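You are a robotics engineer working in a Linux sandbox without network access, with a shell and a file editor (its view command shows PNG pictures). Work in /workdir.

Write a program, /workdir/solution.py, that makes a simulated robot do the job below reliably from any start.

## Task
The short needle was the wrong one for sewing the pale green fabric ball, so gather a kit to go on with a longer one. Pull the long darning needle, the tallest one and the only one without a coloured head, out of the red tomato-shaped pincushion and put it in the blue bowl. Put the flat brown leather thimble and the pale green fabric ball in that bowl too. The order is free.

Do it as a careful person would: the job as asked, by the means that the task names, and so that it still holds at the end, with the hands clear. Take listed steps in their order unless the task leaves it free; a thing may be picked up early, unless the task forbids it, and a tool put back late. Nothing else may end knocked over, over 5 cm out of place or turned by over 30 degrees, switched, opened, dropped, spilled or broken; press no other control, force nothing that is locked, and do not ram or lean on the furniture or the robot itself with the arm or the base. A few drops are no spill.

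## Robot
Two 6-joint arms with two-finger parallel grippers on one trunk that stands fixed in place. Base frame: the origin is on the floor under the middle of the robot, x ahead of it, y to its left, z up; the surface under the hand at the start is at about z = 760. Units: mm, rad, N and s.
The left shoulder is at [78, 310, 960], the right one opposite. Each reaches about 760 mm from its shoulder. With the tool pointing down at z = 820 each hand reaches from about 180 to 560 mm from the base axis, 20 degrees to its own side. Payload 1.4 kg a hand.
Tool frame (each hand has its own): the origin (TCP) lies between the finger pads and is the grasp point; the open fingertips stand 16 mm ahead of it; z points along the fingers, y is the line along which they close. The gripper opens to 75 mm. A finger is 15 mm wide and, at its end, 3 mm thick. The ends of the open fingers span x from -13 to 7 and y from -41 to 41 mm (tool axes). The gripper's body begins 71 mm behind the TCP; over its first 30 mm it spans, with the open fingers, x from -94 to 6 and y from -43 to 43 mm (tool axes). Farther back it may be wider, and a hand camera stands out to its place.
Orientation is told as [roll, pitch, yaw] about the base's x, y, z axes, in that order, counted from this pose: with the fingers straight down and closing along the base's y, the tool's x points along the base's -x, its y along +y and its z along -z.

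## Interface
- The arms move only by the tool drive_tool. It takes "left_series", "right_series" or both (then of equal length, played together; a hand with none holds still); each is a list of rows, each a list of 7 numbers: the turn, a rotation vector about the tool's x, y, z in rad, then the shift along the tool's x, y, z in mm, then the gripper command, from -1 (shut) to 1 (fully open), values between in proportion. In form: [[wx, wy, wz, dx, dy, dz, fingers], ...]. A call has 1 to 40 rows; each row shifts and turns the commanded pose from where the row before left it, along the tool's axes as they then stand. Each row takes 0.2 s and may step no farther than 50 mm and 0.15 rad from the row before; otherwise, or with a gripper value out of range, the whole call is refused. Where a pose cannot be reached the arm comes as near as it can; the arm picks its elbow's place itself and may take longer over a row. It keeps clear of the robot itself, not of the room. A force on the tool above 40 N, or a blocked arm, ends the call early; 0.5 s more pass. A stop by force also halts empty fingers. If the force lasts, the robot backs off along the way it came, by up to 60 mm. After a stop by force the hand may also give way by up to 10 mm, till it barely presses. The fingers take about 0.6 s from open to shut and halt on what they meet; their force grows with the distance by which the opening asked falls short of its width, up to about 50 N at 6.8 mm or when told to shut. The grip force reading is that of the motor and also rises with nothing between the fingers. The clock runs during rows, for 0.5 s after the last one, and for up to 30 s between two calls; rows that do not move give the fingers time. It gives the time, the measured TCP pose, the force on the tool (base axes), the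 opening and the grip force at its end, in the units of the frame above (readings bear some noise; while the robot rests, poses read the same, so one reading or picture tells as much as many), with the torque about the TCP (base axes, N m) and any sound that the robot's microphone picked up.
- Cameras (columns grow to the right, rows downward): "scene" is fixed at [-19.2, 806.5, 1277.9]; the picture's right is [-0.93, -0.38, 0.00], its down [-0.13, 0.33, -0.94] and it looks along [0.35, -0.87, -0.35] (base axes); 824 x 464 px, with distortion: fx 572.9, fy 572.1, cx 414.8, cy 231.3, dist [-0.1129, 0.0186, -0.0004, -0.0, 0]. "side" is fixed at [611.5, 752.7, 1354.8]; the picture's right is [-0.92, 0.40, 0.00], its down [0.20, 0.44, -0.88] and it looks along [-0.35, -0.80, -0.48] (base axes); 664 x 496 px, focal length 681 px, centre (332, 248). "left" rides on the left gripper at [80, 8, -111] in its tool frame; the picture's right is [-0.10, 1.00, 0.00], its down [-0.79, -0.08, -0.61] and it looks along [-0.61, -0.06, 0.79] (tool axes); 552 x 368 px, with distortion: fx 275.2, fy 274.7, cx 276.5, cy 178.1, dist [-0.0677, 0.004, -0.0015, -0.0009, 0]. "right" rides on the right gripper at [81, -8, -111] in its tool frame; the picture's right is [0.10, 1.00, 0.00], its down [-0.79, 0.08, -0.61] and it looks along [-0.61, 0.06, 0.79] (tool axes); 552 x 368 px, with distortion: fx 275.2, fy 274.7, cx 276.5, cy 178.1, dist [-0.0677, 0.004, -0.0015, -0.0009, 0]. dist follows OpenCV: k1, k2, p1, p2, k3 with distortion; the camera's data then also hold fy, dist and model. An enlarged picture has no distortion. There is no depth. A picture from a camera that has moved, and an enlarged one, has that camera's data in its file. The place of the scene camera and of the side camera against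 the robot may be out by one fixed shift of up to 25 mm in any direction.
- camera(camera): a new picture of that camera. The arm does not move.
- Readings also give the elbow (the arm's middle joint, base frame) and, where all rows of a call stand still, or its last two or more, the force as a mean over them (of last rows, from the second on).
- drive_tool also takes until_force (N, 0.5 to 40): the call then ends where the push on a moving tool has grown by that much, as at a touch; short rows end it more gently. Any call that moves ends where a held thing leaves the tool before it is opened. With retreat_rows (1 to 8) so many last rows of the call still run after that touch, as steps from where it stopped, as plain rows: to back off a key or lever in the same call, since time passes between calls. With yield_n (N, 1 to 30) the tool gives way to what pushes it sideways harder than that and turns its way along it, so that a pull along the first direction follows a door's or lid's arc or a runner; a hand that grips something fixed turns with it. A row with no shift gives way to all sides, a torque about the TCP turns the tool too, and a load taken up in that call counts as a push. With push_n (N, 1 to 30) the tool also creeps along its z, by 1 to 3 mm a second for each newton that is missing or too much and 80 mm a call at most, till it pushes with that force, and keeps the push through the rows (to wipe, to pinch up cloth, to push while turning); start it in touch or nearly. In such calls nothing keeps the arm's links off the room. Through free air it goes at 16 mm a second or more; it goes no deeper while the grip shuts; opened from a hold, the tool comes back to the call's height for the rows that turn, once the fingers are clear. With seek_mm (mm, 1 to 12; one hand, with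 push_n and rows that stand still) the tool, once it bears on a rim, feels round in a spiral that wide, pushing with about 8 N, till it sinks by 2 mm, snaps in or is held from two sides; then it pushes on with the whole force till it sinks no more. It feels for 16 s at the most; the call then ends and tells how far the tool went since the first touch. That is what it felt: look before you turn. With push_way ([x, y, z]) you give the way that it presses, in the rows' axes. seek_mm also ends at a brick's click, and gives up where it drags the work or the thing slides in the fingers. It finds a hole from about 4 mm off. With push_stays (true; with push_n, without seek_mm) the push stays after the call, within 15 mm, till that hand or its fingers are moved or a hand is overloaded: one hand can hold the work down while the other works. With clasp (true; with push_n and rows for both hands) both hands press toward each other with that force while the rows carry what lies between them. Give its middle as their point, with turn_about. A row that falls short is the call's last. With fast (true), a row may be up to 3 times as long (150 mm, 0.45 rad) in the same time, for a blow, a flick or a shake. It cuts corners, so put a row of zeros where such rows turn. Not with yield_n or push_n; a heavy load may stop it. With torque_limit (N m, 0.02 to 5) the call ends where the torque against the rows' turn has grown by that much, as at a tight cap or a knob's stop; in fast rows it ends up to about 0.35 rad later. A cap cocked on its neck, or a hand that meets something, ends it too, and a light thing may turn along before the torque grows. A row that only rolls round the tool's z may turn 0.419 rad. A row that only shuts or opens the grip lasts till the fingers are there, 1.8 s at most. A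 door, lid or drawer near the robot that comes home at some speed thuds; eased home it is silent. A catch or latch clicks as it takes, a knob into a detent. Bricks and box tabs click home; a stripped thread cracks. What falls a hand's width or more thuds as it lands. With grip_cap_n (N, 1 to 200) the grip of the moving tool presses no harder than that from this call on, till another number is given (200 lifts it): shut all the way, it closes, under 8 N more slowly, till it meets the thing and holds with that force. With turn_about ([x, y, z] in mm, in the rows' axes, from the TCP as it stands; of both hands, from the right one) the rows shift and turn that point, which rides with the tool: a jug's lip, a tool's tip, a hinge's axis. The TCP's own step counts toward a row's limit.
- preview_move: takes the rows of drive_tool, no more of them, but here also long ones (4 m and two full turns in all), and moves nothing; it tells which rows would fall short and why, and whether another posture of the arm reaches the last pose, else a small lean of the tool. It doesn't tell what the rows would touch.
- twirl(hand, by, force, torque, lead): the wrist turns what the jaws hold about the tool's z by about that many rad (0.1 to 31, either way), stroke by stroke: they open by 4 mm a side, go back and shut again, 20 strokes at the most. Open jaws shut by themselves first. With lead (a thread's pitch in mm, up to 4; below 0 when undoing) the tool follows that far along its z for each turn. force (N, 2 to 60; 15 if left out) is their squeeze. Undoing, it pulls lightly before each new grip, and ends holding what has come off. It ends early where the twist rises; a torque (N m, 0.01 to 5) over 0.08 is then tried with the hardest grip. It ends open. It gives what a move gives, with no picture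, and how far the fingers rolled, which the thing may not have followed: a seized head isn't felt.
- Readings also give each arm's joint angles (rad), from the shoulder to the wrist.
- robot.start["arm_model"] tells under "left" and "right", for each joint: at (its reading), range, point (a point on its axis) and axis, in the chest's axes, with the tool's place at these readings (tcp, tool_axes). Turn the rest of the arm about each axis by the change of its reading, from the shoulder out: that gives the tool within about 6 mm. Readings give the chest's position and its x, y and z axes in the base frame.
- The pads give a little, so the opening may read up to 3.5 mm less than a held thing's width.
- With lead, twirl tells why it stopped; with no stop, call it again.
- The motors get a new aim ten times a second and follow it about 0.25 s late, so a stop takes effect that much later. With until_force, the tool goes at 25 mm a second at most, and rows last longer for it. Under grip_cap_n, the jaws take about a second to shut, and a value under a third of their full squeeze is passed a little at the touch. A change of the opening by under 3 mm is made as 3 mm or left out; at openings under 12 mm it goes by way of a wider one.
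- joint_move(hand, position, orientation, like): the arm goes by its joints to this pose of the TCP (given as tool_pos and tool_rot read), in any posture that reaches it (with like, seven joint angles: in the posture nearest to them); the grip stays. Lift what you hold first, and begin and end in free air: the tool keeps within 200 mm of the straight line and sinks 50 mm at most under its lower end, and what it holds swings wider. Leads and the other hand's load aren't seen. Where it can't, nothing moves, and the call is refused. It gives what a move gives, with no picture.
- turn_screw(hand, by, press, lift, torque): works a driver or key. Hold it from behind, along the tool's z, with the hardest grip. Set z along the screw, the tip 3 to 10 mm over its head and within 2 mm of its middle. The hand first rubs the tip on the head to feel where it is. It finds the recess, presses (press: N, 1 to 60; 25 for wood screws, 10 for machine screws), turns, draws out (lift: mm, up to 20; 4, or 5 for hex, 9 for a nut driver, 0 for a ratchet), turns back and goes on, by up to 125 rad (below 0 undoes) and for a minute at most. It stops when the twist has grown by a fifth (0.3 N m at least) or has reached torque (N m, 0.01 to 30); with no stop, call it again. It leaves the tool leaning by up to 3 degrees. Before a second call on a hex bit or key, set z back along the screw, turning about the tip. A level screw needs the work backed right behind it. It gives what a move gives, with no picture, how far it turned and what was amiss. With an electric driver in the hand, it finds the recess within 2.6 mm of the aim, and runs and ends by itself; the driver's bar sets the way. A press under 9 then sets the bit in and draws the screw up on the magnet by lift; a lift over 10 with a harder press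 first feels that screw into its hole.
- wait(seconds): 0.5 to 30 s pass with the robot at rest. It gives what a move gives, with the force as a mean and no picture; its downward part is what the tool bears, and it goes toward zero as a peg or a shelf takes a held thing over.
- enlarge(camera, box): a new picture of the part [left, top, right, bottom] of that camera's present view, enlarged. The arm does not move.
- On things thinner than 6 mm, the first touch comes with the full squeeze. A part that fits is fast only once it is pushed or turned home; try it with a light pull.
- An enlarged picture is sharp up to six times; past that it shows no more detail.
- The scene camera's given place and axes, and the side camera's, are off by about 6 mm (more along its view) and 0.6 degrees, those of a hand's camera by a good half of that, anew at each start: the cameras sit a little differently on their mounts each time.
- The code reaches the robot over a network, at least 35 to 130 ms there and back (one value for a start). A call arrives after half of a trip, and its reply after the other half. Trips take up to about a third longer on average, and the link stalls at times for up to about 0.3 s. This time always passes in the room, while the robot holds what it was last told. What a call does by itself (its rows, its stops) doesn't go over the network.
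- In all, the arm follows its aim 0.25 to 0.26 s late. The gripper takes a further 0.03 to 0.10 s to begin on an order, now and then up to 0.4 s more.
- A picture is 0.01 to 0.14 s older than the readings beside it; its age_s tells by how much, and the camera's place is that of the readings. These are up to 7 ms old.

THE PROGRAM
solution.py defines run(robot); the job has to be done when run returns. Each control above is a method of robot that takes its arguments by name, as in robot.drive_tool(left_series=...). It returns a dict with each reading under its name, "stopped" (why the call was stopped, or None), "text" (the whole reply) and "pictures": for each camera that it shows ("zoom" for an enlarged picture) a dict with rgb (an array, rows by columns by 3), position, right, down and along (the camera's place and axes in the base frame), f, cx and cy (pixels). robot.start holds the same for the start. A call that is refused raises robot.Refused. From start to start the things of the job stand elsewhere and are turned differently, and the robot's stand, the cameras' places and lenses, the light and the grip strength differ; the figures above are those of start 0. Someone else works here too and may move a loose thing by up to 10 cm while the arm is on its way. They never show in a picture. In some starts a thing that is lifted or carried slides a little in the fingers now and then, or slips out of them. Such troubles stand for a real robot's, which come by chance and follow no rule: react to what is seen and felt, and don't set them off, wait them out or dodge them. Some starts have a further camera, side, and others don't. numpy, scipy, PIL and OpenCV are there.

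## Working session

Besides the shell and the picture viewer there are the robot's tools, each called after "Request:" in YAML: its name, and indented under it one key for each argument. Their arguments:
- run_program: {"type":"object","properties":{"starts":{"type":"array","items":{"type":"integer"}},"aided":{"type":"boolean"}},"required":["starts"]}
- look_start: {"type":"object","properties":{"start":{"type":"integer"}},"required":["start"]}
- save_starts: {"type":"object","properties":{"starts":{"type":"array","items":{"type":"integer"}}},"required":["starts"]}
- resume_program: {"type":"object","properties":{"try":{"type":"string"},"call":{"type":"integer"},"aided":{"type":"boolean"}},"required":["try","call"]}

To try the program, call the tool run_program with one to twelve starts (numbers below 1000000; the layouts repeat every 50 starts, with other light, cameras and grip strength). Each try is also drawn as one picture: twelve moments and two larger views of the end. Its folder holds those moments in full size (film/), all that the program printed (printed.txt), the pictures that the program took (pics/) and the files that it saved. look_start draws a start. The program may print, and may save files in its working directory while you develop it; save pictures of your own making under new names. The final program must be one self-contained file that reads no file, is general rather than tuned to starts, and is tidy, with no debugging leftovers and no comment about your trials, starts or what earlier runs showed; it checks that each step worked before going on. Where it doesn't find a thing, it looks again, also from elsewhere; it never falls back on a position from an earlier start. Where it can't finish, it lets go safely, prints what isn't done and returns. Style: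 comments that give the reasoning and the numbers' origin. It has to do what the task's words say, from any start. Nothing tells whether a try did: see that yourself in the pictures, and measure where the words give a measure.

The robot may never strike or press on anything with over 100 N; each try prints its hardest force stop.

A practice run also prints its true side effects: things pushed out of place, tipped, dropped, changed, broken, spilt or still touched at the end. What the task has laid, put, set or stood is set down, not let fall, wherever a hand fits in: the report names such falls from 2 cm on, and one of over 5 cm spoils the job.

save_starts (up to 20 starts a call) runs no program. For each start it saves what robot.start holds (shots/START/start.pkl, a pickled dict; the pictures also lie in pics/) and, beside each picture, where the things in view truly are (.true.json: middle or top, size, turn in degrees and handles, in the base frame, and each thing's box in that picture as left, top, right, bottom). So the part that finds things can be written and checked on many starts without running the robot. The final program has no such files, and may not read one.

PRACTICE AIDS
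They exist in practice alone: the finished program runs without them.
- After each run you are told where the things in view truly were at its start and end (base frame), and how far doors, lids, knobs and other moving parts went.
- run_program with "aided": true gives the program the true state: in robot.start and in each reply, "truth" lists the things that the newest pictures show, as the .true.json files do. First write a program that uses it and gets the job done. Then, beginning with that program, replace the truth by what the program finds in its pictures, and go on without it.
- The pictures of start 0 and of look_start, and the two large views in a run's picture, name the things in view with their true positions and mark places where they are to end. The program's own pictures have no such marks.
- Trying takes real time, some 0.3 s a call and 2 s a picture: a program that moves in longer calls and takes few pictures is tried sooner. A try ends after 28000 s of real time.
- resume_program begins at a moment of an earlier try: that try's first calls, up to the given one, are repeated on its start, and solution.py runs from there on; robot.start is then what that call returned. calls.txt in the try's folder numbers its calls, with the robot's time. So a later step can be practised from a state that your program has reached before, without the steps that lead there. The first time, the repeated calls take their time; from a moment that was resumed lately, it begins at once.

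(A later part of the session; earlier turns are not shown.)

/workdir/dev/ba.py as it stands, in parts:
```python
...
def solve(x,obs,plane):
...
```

```bash
cd /workdir; cat > dev/kin.py <<'E'
import numpy as np, pickle
from scipy.spatial.transform import Rotation as Rot
np.set_printoptions(suppress=True,precision=2,linewidth=200)
J=[0,1,3,4,5,6]
class Kin:
    def __init__(s,m,chest):
        s.at=np.array(m['at'])[J];s.pt=np.array(m['point'])[J]+chest;s.ax=np.array(m['axis'])[J];s.ax/=np.linalg.norm(s.ax,axis=1)[:,None]
        s.tcp=np.array(m['tcp'])+chest;s.R=Rot.from_matrix(np.array(m['tool_axes']).T).as_matrix();s.rng=np.array(m['range'])[J]
    def fk(s,q):
        R=np.eye(3);t=np.zeros(3);A=[];P=[]
        for a,p,d in zip(s.ax,s.pt,q-s.at):
            A.append(R@a);P.append(R@p+t);Q=Rot.from_rotvec(a*d).as_matrix();t=t+R@(p-Q@p);R=R@Q
        x=R@s.tcp+t;A=np.array(A)
        return x,R@s.R,np.r_[np.cross(A,x-np.array(P)).T,A.T*200]
    def ik(s,p,R,q):
        for i in range(50):
            x,Q,Jm=s.fk(q);e=np.r_[p-x,200*Rot.from_matrix(R@Q.T).as_rotvec()]
            if np.linalg.norm(e)<0.02:break
            q=np.clip(q+np.linalg.solve(Jm.T@Jm+4*np.eye(6),Jm.T@e),*s.rng.T)
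        return q,np.linalg.norm(e)
if __name__=='__main__':
    d=pickle.load(open('runs/004_start0/log.pkl','rb'))
    prev={}
    for l in d['log']:
        h=l['hand'];k=Kin(d['model'][h],np.array([0,0,960.]));q=np.array(l['r'][h+'_joint angles'])[J]
        qc,e=k.ik(*l['cmd'],q);x,_,_=k.fk(q)
        print(h[0],'fkerr',x-l['r'][h+'_tool_pos'],'lag mrad',((qc-q)*1000).round(0),'move',((q-prev.get(h,k.at))*1000).round(0));prev[h]=q
E
python3 dev/kin.py
cat > solution.py <<'E'
import numpy as np, cv2, json, pickle, time
from scipy.spatial.transform import Rotation as Rot
R0=np.diag([-1.,1,-1])
def rot(rpy): return Rot.from_euler('xyz',rpy).as_matrix()@R0
def aim(head,tilt): return Rot.from_euler('yz',[-np.radians(tilt),np.radians(head)]).as_matrix()@R0
def rows_between(p,R,p1,R1,g,step=30,turn=0.1):
    w=Rot.from_matrix(R.T@R1).as_rotvec()
    n=int(max(1,np.ceil(np.linalg.norm(p1-p)/step),np.ceil(np.linalg.norm(w)/turn)))
    out=[];Rk=R
    for k in range(n):
        out.append([*(w/n),*(Rk.T@(p1-p)/n),g]); Rk=Rk@Rot.from_rotvec(w/n).as_matrix()
    return [[float(a) for a in r] for r in out]
def proj(c,P):
    d=np.array(P)-c['position']; return np.array([c['cx']+c['f']*(d@c['right'])/(d@c['along']),c['cy']+c['f']*(d@c['down'])/(d@c['along'])])
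def run(robot):
    s=robot.start; hand='left'
    p=np.array(s[hand+'_tool_pos']);R=rot(s[hand+'_tool_rot'])
    def go(p1,R1,g=1,step=30,**kw):
        nonlocal p,R
        r=robot.drive_tool(**{hand+'_series':rows_between(p,R,np.array(p1,float),R1,g,step)},**kw)
        p,R=np.array(p1,float),R1
        print(p.round(0),'lag',(np.array(r[hand+'_tool_pos'])-p).round(1),r[hand+'_force'],r['stopped'],r['left_grip_width'],r['left_grasp_force'],[v for k,v in r.items() if 'reach' in k or 'sound' in k])
        return r
    def zoom(cam,P,w,c=None):
        c=c or s['pictures'][cam]
        u=proj(c,P); r=robot.enlarge(camera=cam,box=[int(u[0]-w),int(u[1]-w*.66),int(u[0]+w),int(u[1]+w*.66)])
        print([(t['name'][:12],t['centre'],t['yaw'],t['tilt']) for t in r['truth'] if t['name'] in('pincushion','long darning needle')])
    c=s['pictures']['side']; T=np.array([380,250,950.]); y=c['position']-T; y/=np.linalg.norm(y)
    x=np.cross(y,[0,0,-1]);x/=np.linalg.norm(x); go(T,np.array([x,y,np.cross(x,y)]).T,-1); go(T,R,-1)
    zoom('side',T-10*R[:,2],55)
    y=np.cross(R[:,1],R[:,2])
    go(T,R@Rot.from_rotvec([0,0,-1.57]).as_matrix(),-0.8); zoom('side',T-10*R[:,2],55)
    ax=np.array([np.cos(np.radians(56))*.342,np.sin(np.radians(56))*.342,.94]); N=np.array([483,169,811.5])+30*ax+[0.7,3.5,-1.6]
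    R1=aim(-17,30)
    # closing direction square to the needle
    y=R1[:,1]-ax*(ax@R1[:,1]);y/=np.linalg.norm(y);z=R1[:,2]-y*(y@R1[:,2]);z/=np.linalg.norm(z);R1=np.array([np.cross(y,z),y,z]).T
    G=N-ax*7-R1@[-1,0,10]
    go(G+[0,0,70],R1,-0.6); go(G+25*ax,R1,-0.6)
    def look():
        robot.enlarge(camera='left',box=[190,70,370,190]); zoom('side',[475,160,820],55)
    look()
    r=go(G,R1,-0.6,5); r=go(p+G-r['left_tool_pos'],R1,-0.6); look()
    go(p,R1,-1); go(p,R1,-1); look()
    for k in range(3):
        go(p+ax*13,R1,-1,3); look()
E
```

```text
l fkerr [0.21 0.19 0.47] lag mrad [ 6. 18. -9.  1. -0.  8.] move [ 682.  473. -438.  -40.  -12.  379.]
l fkerr [-0.2  -0.09  0.31] lag mrad [ 1. 13. -2. -3.  4.  2.] move [ 267.  199. -328.  131.   -4.  269.]
l fkerr [-0.11  0.38 -0.35] lag mrad [-3. -5. -2. -3. -2. -8.] move [-133. -368.  723. -687.   11. -129.]
l fkerr [0.08 0.18 0.14] lag mrad [-3. 10.  3. -3. -4. -8.] move [ -75.    0.  141. -159.  -23.  -70.]
l fkerr [0.21 0.15 0.16] lag mrad [  4.  16. -14.  10.  11.   5.] move [139.  59. -80.  19.  35. 124.]
l fkerr [ 0.18  0.54 -0.22] lag mrad [  0. -11.  10. -11.  -2.  -2.] move [ -82. -106.  295. -428.  -16.  -74.]
l fkerr [ 0.04  0.35 -0.23] lag mrad [-4. -4. -5. -4. -7. -6.] move [-82.   0.   5.  -3. -45. -66.]
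l fkerr [ 0.17 -0.07  0.12] lag mrad [ 4. -7. -1. -1.  8.  6.] move [164.  -2.   3.  -4.  84. 129.]
l fkerr [-0.08 -0.41  0.29] lag mrad [-6. -7. -2. -3. -6. -8.] move [-76.  -2.   4.  -1. -35. -57.]
l fkerr [-0.35  0.54 -0.39] lag mrad [  5.  16. -14.   8.  11.   5.] move [ 61.  11. -49.  87. 284. 447.]
l fkerr [-0.58 -0.17 -0.33] lag mrad [-3.  9. -8. 12. -7. -7.] move [-138.    9.  -10.    2. -595. -925.]
l fkerr [-0.13 -0.07  0.13] lag mrad [ 5. -6.  0. -4.  5.  4.] move [ 66. -21.  57. -88. 300. 466.]
l fkerr [ 0.2  -0.56  0.48] lag mrad [ 1. 13. -1.  2.  5.  3.] move [  4.   1.  19. -45.   0.   1.]
l fkerr [0.34 0.14 0.23] lag mrad [  3.  -6. -19.  15.   5.   4.] move [-2. -1.  0. 26.  0. -1.]
l fkerr [-0.44 -0.08 -0.24] lag mrad [  1.  14. -12.   4.  -7.   4.] move [ 386.  328. -762.  854.   23.   69.]
l fkerr [-0.16 -0.28  0.1 ] lag mrad [  6. -13.  15. -12.   9.   2.] move [   3. -177.  455. -522.    5.    4.]
r fkerr [0.04 0.25 0.09] lag mrad [  2.  14. -11.   1.  -0.  -9.] move [   4.  377. -316.  -60.    9. -332.]
r fkerr [-0.23  0.25 -0.59] lag mrad [  1.  25. -35.  21.   4.   3.] move [ 196.  272. -443.  164.   -4.  183.]
r fkerr [-0.21  0.14  0.05] lag mrad [ -1. -11.  -1.   0.  -5.  -2.] move [-452. -271.  469. -176.    9. -449.]
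r fkerr [-0.15  0.26  0.01] lag mrad [ 2. 10. -7. -3. -0.  4.] move [ 225.  150.   14. -176.   -5.  222.]
r fkerr [ 0.1   0.26 -0.29] lag mrad [ -6. -19.  11.  -6.  -2.   7.] move [-70. -41.  98. -42.   2. 792.]
r fkerr [-0.32  0.13  0.05] lag mrad [  2. -14.   3.   0.  -0. -10.] move [  138.    38.   -63.    21.    -2. -1408.]
r fkerr [-0.05 -0.45  0.21] lag mrad [ -3. -19.  16. -13.   5.   2.] move [ -49. -220.  510. -632.   31.  626.]
r fkerr [-0.67  0.39 -0.22] lag mrad [-10. -10.   4.  -6. -10. -13.] move [-120.  -73.  106.  -38.  -28. -104.]
r fkerr [-0.36  0.23 -0.06] lag mrad [ 0. 10. -9.  8.  4. -1.] move [ 230.  127. -209.   68.   68.  213.]
r fkerr [ 0.03  0.05 -0.06] lag mrad [ -4. -12.   4.   6.  -5.  -3.] move [ -12. -139.  260.   61.  -31.   -4.]
r fkerr [0.03 0.11 0.51] lag mrad [  2.  14. -11.   2.   2.  -5.] move [ 288.   55. -267.   36.   38.   23.]
r fkerr [-0.02 -0.25  0.09] lag mrad [ -2. -14.   5.  -5.  -2.  -2.] move [ -86.   -7.  117. -357.    7. -105.]
```

Request:
run_program:
  starts: [0]
  aided: true

```text
start 0: the program ran to its end; ended at 21 s after 26 calls; force stops 0; side effects: darning needle is still touched; picture: runs/005_start0/film.png
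truly, at the start (base frame, mm): scrap bowl middle [335.0, -7.0, 782.0], turned -139.0 degrees; leather thimble middle [412.0, -169.0, 766.0], turned -18.0 degrees; fabric ball middle [330.0, -130.0, 775.0], turned -90.0 degrees; pot of finished beads middle [580.0, 465.0, 790.0], turned 10.0 degrees; finished fabric bead middle [580.0, 436.0, 777.0], turned -90.0 degrees; finished fabric bead middle [580.0, 465.0, 777.0], turned -90.0 degrees; finished fabric bead middle [580.0, 493.0, 777.0], turned -90.0 degrees; finished fabric bead middle [605.0, 451.0, 777.0], turned -90.0 degrees; bail of the pot of finished beads middle [630.0, 474.0, 822.0], turned to -0.0 degrees (shut 0.0, open 165.0); finished fabric bead middle [605.0, 479.0, 777.0], turned -90.0 degrees; sewing box lid middle [641.0, -281.0, 813.0], turned to -0.0 degrees (shut 0.0, open 93.0); pincushion middle [470.0, 150.0, 782.0], turned 90.0 degrees; sewing box middle [642.0, -281.0, 785.0], turned -91.0 degrees; stray fabric scrap middle [634.0, -9.0, 766.0], its own corners [[628.0, 5.0, 766.0], [627.0, -17.0, 766.0], [639.0, -18.0, 766.0], [640.0, -7.0, 766.0]], 100% lying open
truly, at the end (base frame, mm): long darning needle middle [485.0, 179.0, 836.0], turned -127.0 degrees; scrap bowl middle [335.0, -7.0, 782.0], turned -139.0 degrees; leather thimble middle [412.0, -169.0, 766.0], turned -18.0 degrees; fabric ball middle [330.0, -130.0, 775.0], turned -90.0 degrees; glass-headed pin middle [459.0, 173.0, 804.0], turned -72.0 degrees; glass-headed pin middle [489.0, 155.0, 802.0], turned -175.0 degrees; glass-headed pin middle [444.0, 162.0, 802.0], turned -21.0 degrees; glass-headed pin middle [480.0, 138.0, 804.0], turned 134.0 degrees; glass-headed pin middle [448.0, 143.0, 804.0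], turned 31.0 degrees; glass-headed pin middle [462.0, 130.0, 802.0], turned 82.0 degrees; pincushion middle [466.0, 153.0, 782.0], turned 91.0 degrees; frosted craft mat middle [685.0, 100.0, 765.0], turned -90.0 degrees; stray fabric scrap middle [634.0, -9.0, 766.0], its own corners [[628.0, 5.0, 766.0], [627.0, -17.0, 766.0], [639.0, -18.0, 766.0], [640.0, -7.0, 766.0]], 100% lying open; stray fabric scrap middle [710.0, 76.0, 766.0], its own corners [[699.0, 81.0, 766.0], [696.0, 75.0, 766.0], [728.0, 70.0, 766.0], [717.0, 79.0, 766.0]], 100% lying open; finished fabric bead middle [580.0, 436.0, 777.0], turned -90.0 degrees; thread spool middle [757.0, 119.0, 791.0], turned 134.0 degrees
truly, parts that move: bail of the pot of finished beads turns from 0 (shut) to 165 (open) degrees: -0 at the start, -0 to -0 on the way, -0 at the end; sewing box lid turns from 0 (shut) to 93 (open) degrees: -0 at the start, -0 to -0 on the way, -0 at the end
[380. 250. 950.] lag [-1.9  1.8  1.5] [-3.0, 2.4, -0.8] None 0.0 38.6 []
[380. 250. 950.] lag [-2.   1.7  1.4] [-2.6, 1.8, -0.4] None 0.0 38.3 []
[('pincushion', [470.0, 150.0, 782.0], 90.0, 0)]
[380. 250. 950.] lag [ 0.  -1.7 -1.4] [4.7, -2.7, 1.4] None 8.0 0.0 []
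[('pincushion', [470.0, 150.0, 782.0], 90.0, 0)]
[483. 183. 909.] lag [-1.6 -1.6  1.3] [-6.6, 0.0, -0.6] None 15.0 0.0 []
[488. 190. 863.] lag [ 1.  -1.1  6.2] [0.0, -1.4, 3.1] None 15.0 0.1 []
[('long darning', [483.0, 169.0, 811.0], -124.0, 70), ('pincushion', [470.0, 150.0, 782.0], 90.0, 0)]
[483. 183. 839.] lag [2.3 1.6 5.4] [-0.4, 0.3, 2.0] None 15.0 0.1 []
[481. 181. 834.] lag [2.3 1.3 5.4] [0.7, 0.5, 2.2] None 15.0 0.0 []
[('long darning', [483.0, 169.0, 811.0], -124.0, 70), ('pincushion', [470.0, 150.0, 782.0], 90.0, 0)]
[481. 181. 834.] lag [ 1.6 -0.1  5.2] [0.2, 0.0, 1.6] None 0.0 46.6 []
[481. 181. 834.] lag [ 1.6 -0.1  5.1] [-1.1, 0.4, 2.3] None 0.0 46.1 []
[('long darning', [484.0, 170.0, 811.0], -123.0, 68), ('pincushion', [471.0, 150.0, 783.0], 90.0, 1)]
[483. 185. 846.] lag [-2.3 -1.3 -4.7] [0.2, -1.4, -2.4] None 0.0 46.4 []
[('long darning', [481.0, 170.0, 813.0], -126.0, 68), ('pincushion', [468.0, 151.0, 782.0], 89.0, 1)]
[486. 189. 858.] lag [-3.6 -0.7 -9.1] [-0.9, -0.7, -4.6] None 0.0 46.2 []
[('long darning', [482.0, 175.0, 821.0], -127.0, 67), ('pincushion', [466.0, 152.0, 782.0], 89.0, 0)]
[488. 193. 870.] lag [-2.8 -0.4 -6. ] [-4.2, 0.3, -1.9] None 0.0 46.2 []
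[('long darning', [485.0, 179.0, 836.0], -127.0, 68), ('pincushion', [466.0, 153.0, 782.0], 91.0, 0)]
```

```bash
cd /workdir/runs/005_start0/pics; ls *zoom.png; python3 - <<'E'
import cv2,glob,json,numpy as np
fs=sorted(glob.glob('*zoom.png'))
a=[cv2.imread(f) for f in fs]
for f in fs[:2]: print(open(f[:-3]+'json').read())
top=np.hstack([cv2.resize((255*(x/255.)**0.6).astype(np.uint8),(664,496)) for x in a[:2]])
rows=[np.hstack([cv2.resize(a[k+2*j],(332,222 if k==2 else 248),interpolation=cv2.INTER_AREA) for j in (1,2,3,5)]) for k in (2,3)]
cv2.imwrite('/workdir/dev/m.png',np.vstack([top]+rows))
E
```

```text
003_zoom.png
006_zoom.png
009_zoom.png
010_zoom.png
014_zoom.png
015_zoom.png
018_zoom.png
019_zoom.png
021_zoom.png
022_zoom.png
025_zoom.png
026_zoom.png
028_zoom.png
029_zoom.png
{"position": [611.5, 752.7, 1354.8], "right": [-0.9151, 0.4032, 0.0], "down": [0.1952, 0.4431, -0.875], "along": [-0.3528, -0.8007, -0.4842], "f": 4113.0, "cx": 277.7, "cy": -210.8, "age_s": 0.046}
{"position": [611.5, 752.7, 1354.8], "right": [-0.9151, 0.4032, 0.0], "down": [0.1952, 0.4431, -0.875], "along": [-0.3528, -0.8007, -0.4842], "f": 4113.0, "cx": 277.7, "cy": -210.8, "age_s": 0.024}
```

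View /workdir/dev/m.png

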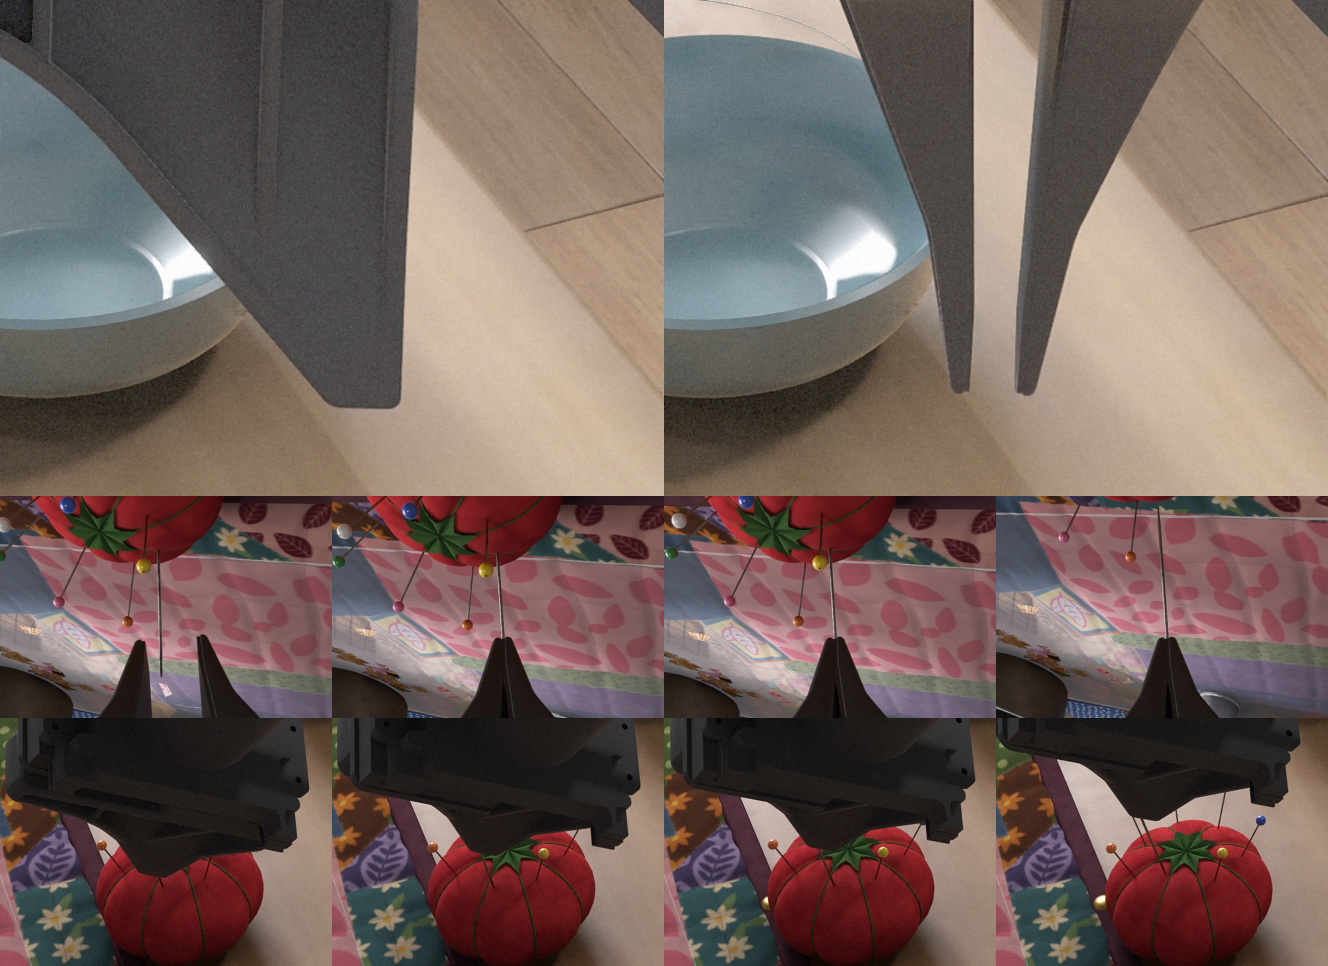

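```bash
cd /workdir; cat > dev/reach.py <<'E'
import sys; sys.path.insert(0,'dev')
from kin import *
s=pickle.load(open('shots/0/start.pkl','rb'))
k=Kin(s['arm_model']['left'],np.array([0,0,960.]))
R0=np.diag([-1.,1,-1])
def aim(head,tilt): return Rot.from_euler('yz',[-np.radians(tilt),np.radians(head)]).as_matrix()@R0
for z in (775,830,880,950,1000):
  for head in (0,45,70,90):
    row=[]
    for tilt in (-15,0,10,20,30,40,55):
        q=k.at.copy();q[0]=0;q[5]=0;ok=[]
        for r in range(200,720,10):
            q1,e=k.ik(np.array([60+r,300,z]),aim(head,tilt),q)
            if e<0.5 and (q1>k.rng[:,0]+.05).all() and (q1<k.rng[:,1]-.05).all() and q1[2]>0.35: ok.append(r);q=q1
        row.append(f'{tilt}:{min(ok)}-{max(ok)}' if ok else f'{tilt}:-')
    print(z,head,row)
E
python3 dev/reach.py
```

```text
775 0 ['-15:200-420', '0:200-480', '10:200-530', '20:200-570', '30:200-610', '40:240-650', '55:290-700']
775 45 ['-15:200-450', '0:200-500', '10:200-530', '20:200-560', '30:200-590', '40:200-610', '55:200-650']
775 70 ['-15:200-480', '0:200-510', '10:200-530', '20:200-540', '30:200-550', '40:200-560', '55:200-570']
775 90 ['-15:200-520', '0:200-530', '10:200-530', '20:200-530', '30:200-520', '40:210-510', '55:420-490']
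830 0 ['-15:200-400', '0:200-470', '10:200-520', '20:200-560', '30:200-600', '40:200-640', '55:280-700']
830 45 ['-15:200-430', '0:200-490', '10:200-520', '20:200-550', '30:200-580', '40:200-610', '55:200-650']
830 70 ['-15:200-470', '0:200-500', '10:200-520', '20:200-530', '30:200-540', '40:200-560', '55:200-570']
830 90 ['-15:200-510', '0:200-520', '10:200-520', '20:200-520', '30:200-510', '40:210-500', '55:420-470']
880 0 ['-15:200-370', '0:200-450', '10:200-500', '20:200-550', '30:200-590', '40:200-630', '55:220-690']
880 45 ['-15:200-400', '0:200-470', '10:200-500', '20:200-530', '30:200-560', '40:200-600', '55:200-640']
880 70 ['-15:200-450', '0:200-480', '10:200-500', '20:200-520', '30:200-530', '40:200-540', '55:200-560']
880 90 ['-15:200-490', '0:200-500', '10:200-500', '20:200-490', '30:200-490', '40:210-480', '55:420-430']
950 0 ['-15:200-280', '0:200-400', '10:200-470', '20:200-520', '30:200-560', '40:200-610', '55:200-680']
950 45 ['-15:200-320', '0:200-410', '10:200-460', '20:200-500', '30:200-540', '40:200-570', '55:200-620']
950 70 ['-15:200-380', '0:200-430', '10:200-450', '20:200-480', '30:200-490', '40:200-510', '55:200-530']
950 90 ['-15:200-440', '0:200-440', '10:200-440', '20:200-440', '30:200-420', '40:210-400', '55:-']
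1000 0 ['-15:-', '0:200-330', '10:200-420', '20:200-490', '30:200-540', '40:200-590', '55:200-660']
1000 45 ['-15:-', '0:200-340', '10:200-410', '20:200-460', '30:200-510', '40:200-540', '55:200-600']
1000 70 ['-15:230-240', '0:200-350', '10:200-390', '20:200-420', '30:200-450', '40:200-470', '55:230-500']
1000 90 ['-15:200-360', '0:200-370', '10:200-360', '20:200-350', '30:-', '40:-', '55:-']
```

```bash
cd /workdir; cat > dev/base.py <<'E'
import numpy as np, cv2
from scipy.spatial.transform import Rotation as Rot
UP = np.array([0.0, 0.0, 1.0])
DOWN_POSE = np.diag([-1.0, 1.0, -1.0])
def turn(v): return Rot.from_rotvec(v).as_matrix()
def attitude(heading, tilt, roll=0.0):
    return Rot.from_euler("xyz", [roll, -tilt, heading], degrees=True).as_matrix() @ DOWN_POSE
class Arm:
    def __init__(s, robot, side):
        s.robot=robot; s.side=side; s.read(robot.start); s.cp,s.cR=s.p,s.R; s.opening=75
        s.base=np.array([60,300 if side=='left' else -300,0.])
    def read(s,r):
        s.r=r; s.p=np.array(r[s.side+'_tool_pos']); s.R=Rot.from_euler('xyz',r[s.side+'_tool_rot']).as_matrix()@DOWN_POSE
    def radial(s,p): return np.degrees(np.arctan2(p[1]-s.base[1],p[0]-s.base[0]))
    def go(s,p1,R1=None,opening=None,step=30,**kw):
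        R1=s.cR if R1 is None else R1; p1=np.array(p1,float)
        if opening is not None: s.opening=opening
        w=Rot.from_matrix(s.cR.T@R1).as_rotvec(); n=int(max(1,np.ceil(np.linalg.norm(p1-s.cp)/step),np.ceil(np.linalg.norm(w)/0.1)))
        rows=[];Rk=s.cR
        for k in range(n):
            rows.append([float(a) for a in [*(w/n),*(Rk.T@(p1-s.cp)/n),s.opening/37.5-1]]); Rk=Rk@turn(w/n)
        r=s.robot.drive_tool(**{s.side+'_series':rows},**kw); s.read(r); s.cp,s.cR=p1,R1
        ex={k:v for k,v in r.items() if not k.startswith(('left_','right_','chest')) and k not in('text','truth','pictures','t','stopped') and 'allow' not in k}
        print(s.side,r['t'],p1.round(0),'lag',(s.p-p1).round(1),r[s.side+'_force'],r['stopped'],r[s.side+'_grip_width'],r[s.side+'_grasp_force'],ex)
        if r['stopped'] or any('reach' in k for k in ex): s.cp,s.cR=s.p,s.R
        return r
import pickle
class Logged:
    def __init__(s,robot): s._r=robot; s.start=robot.start; s.Refused=robot.Refused; s.log=[('start',{},s.pack(robot.start))]
    def pack(s,r):
        r=dict(r); r['pictures']={k:{**v,'rgb':cv2.imencode('.png',v['rgb'])[1]} for k,v in r.get('pictures',{}).items()}; return r
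    def __getattr__(s,n):
        def f(**kw):
            r=getattr(s._r,n)(**kw); s.log.append((n,kw,s.pack(r))); return r
        return f
    def save(s): pickle.dump(s.log,open('log.pkl','wb'))
E
cat > dev/exp1.py <<'E'
def run(robot):
    robot=Logged(robot)
    try: run1(robot)
    finally: robot.save()
def run1(robot):
    th={t['name']:t for t in robot.start['truth']}
    B=np.array(th['fabric ball']['centre']); P=B+[140,280,7]; W=np.array(th['scrap bowl']['centre']); T=np.array(th['leather thimble']['centre'])
    L,R=Arm(robot,'left'),Arm(robot,'right')
    def look(a): return robot.camera(camera=a.side)['pictures'][a.side]
    def zoom(a,X,w):
        c=robot.start['pictures'][a.side]; q=a.R.T@(np.array(X)-a.p); R0=Rot.from_euler('xyz',robot.start[a.side+'_tool_rot']).as_matrix()@DOWN_POSE
        d=R0@q+robot.start[a.side+'_tool_pos']-c['position']; u=c['cx']+c['f']*(d@c['right'])/(d@c['along']); v=c['cy']+c['f']*(d@c['down'])/(d@c['along'])
        v=max(v,w/1.5); robot.enlarge(camera=a.side,box=[int(u-w),int(v-w/1.5),int(u+w),int(v+w/1.5)])
    L.go([270,420,990],attitude(0,0))
    R.go([370,-190,990],attitude(10,25)); look(R)
    R.go([370,-30,990],attitude(25,25)); look(R)
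    for X,back,up,t in [(W,20,110,15),(T,20,100,15),(T,5,45,20),(B,5,50,15)]:
        h=R.radial(X); d=np.array([np.cos(np.radians(h)),np.sin(np.radians(h)),0])
        t=max(t,(np.linalg.norm((X-R.base)[:2])-440)/4.5)
        R.go(X-back*d+up*UP,attitude(h,t)); look(R)
    R.go([270,-380,990],attitude(0,0))
    L.go([370,200,990],attitude(-15,25)); look(L)
    h=L.radial(W); d=np.array([np.cos(np.radians(h)),np.sin(np.radians(h)),0]); L.go(W-30*d+130*UP,attitude(h,25)); look(L)
    h=L.radial(P); d=np.array([np.cos(np.radians(h)),np.sin(np.radians(h)),0]); y=np.cross(UP,d)
    for k in (-50,0,50):
        L.go(P-10*d+k*y+100*UP,attitude(h,30)); zoom(L,P+22*UP,115)
    look(L)
E
cat dev/base.py dev/exp1.py > solution.py
```

```text
(no output)
```

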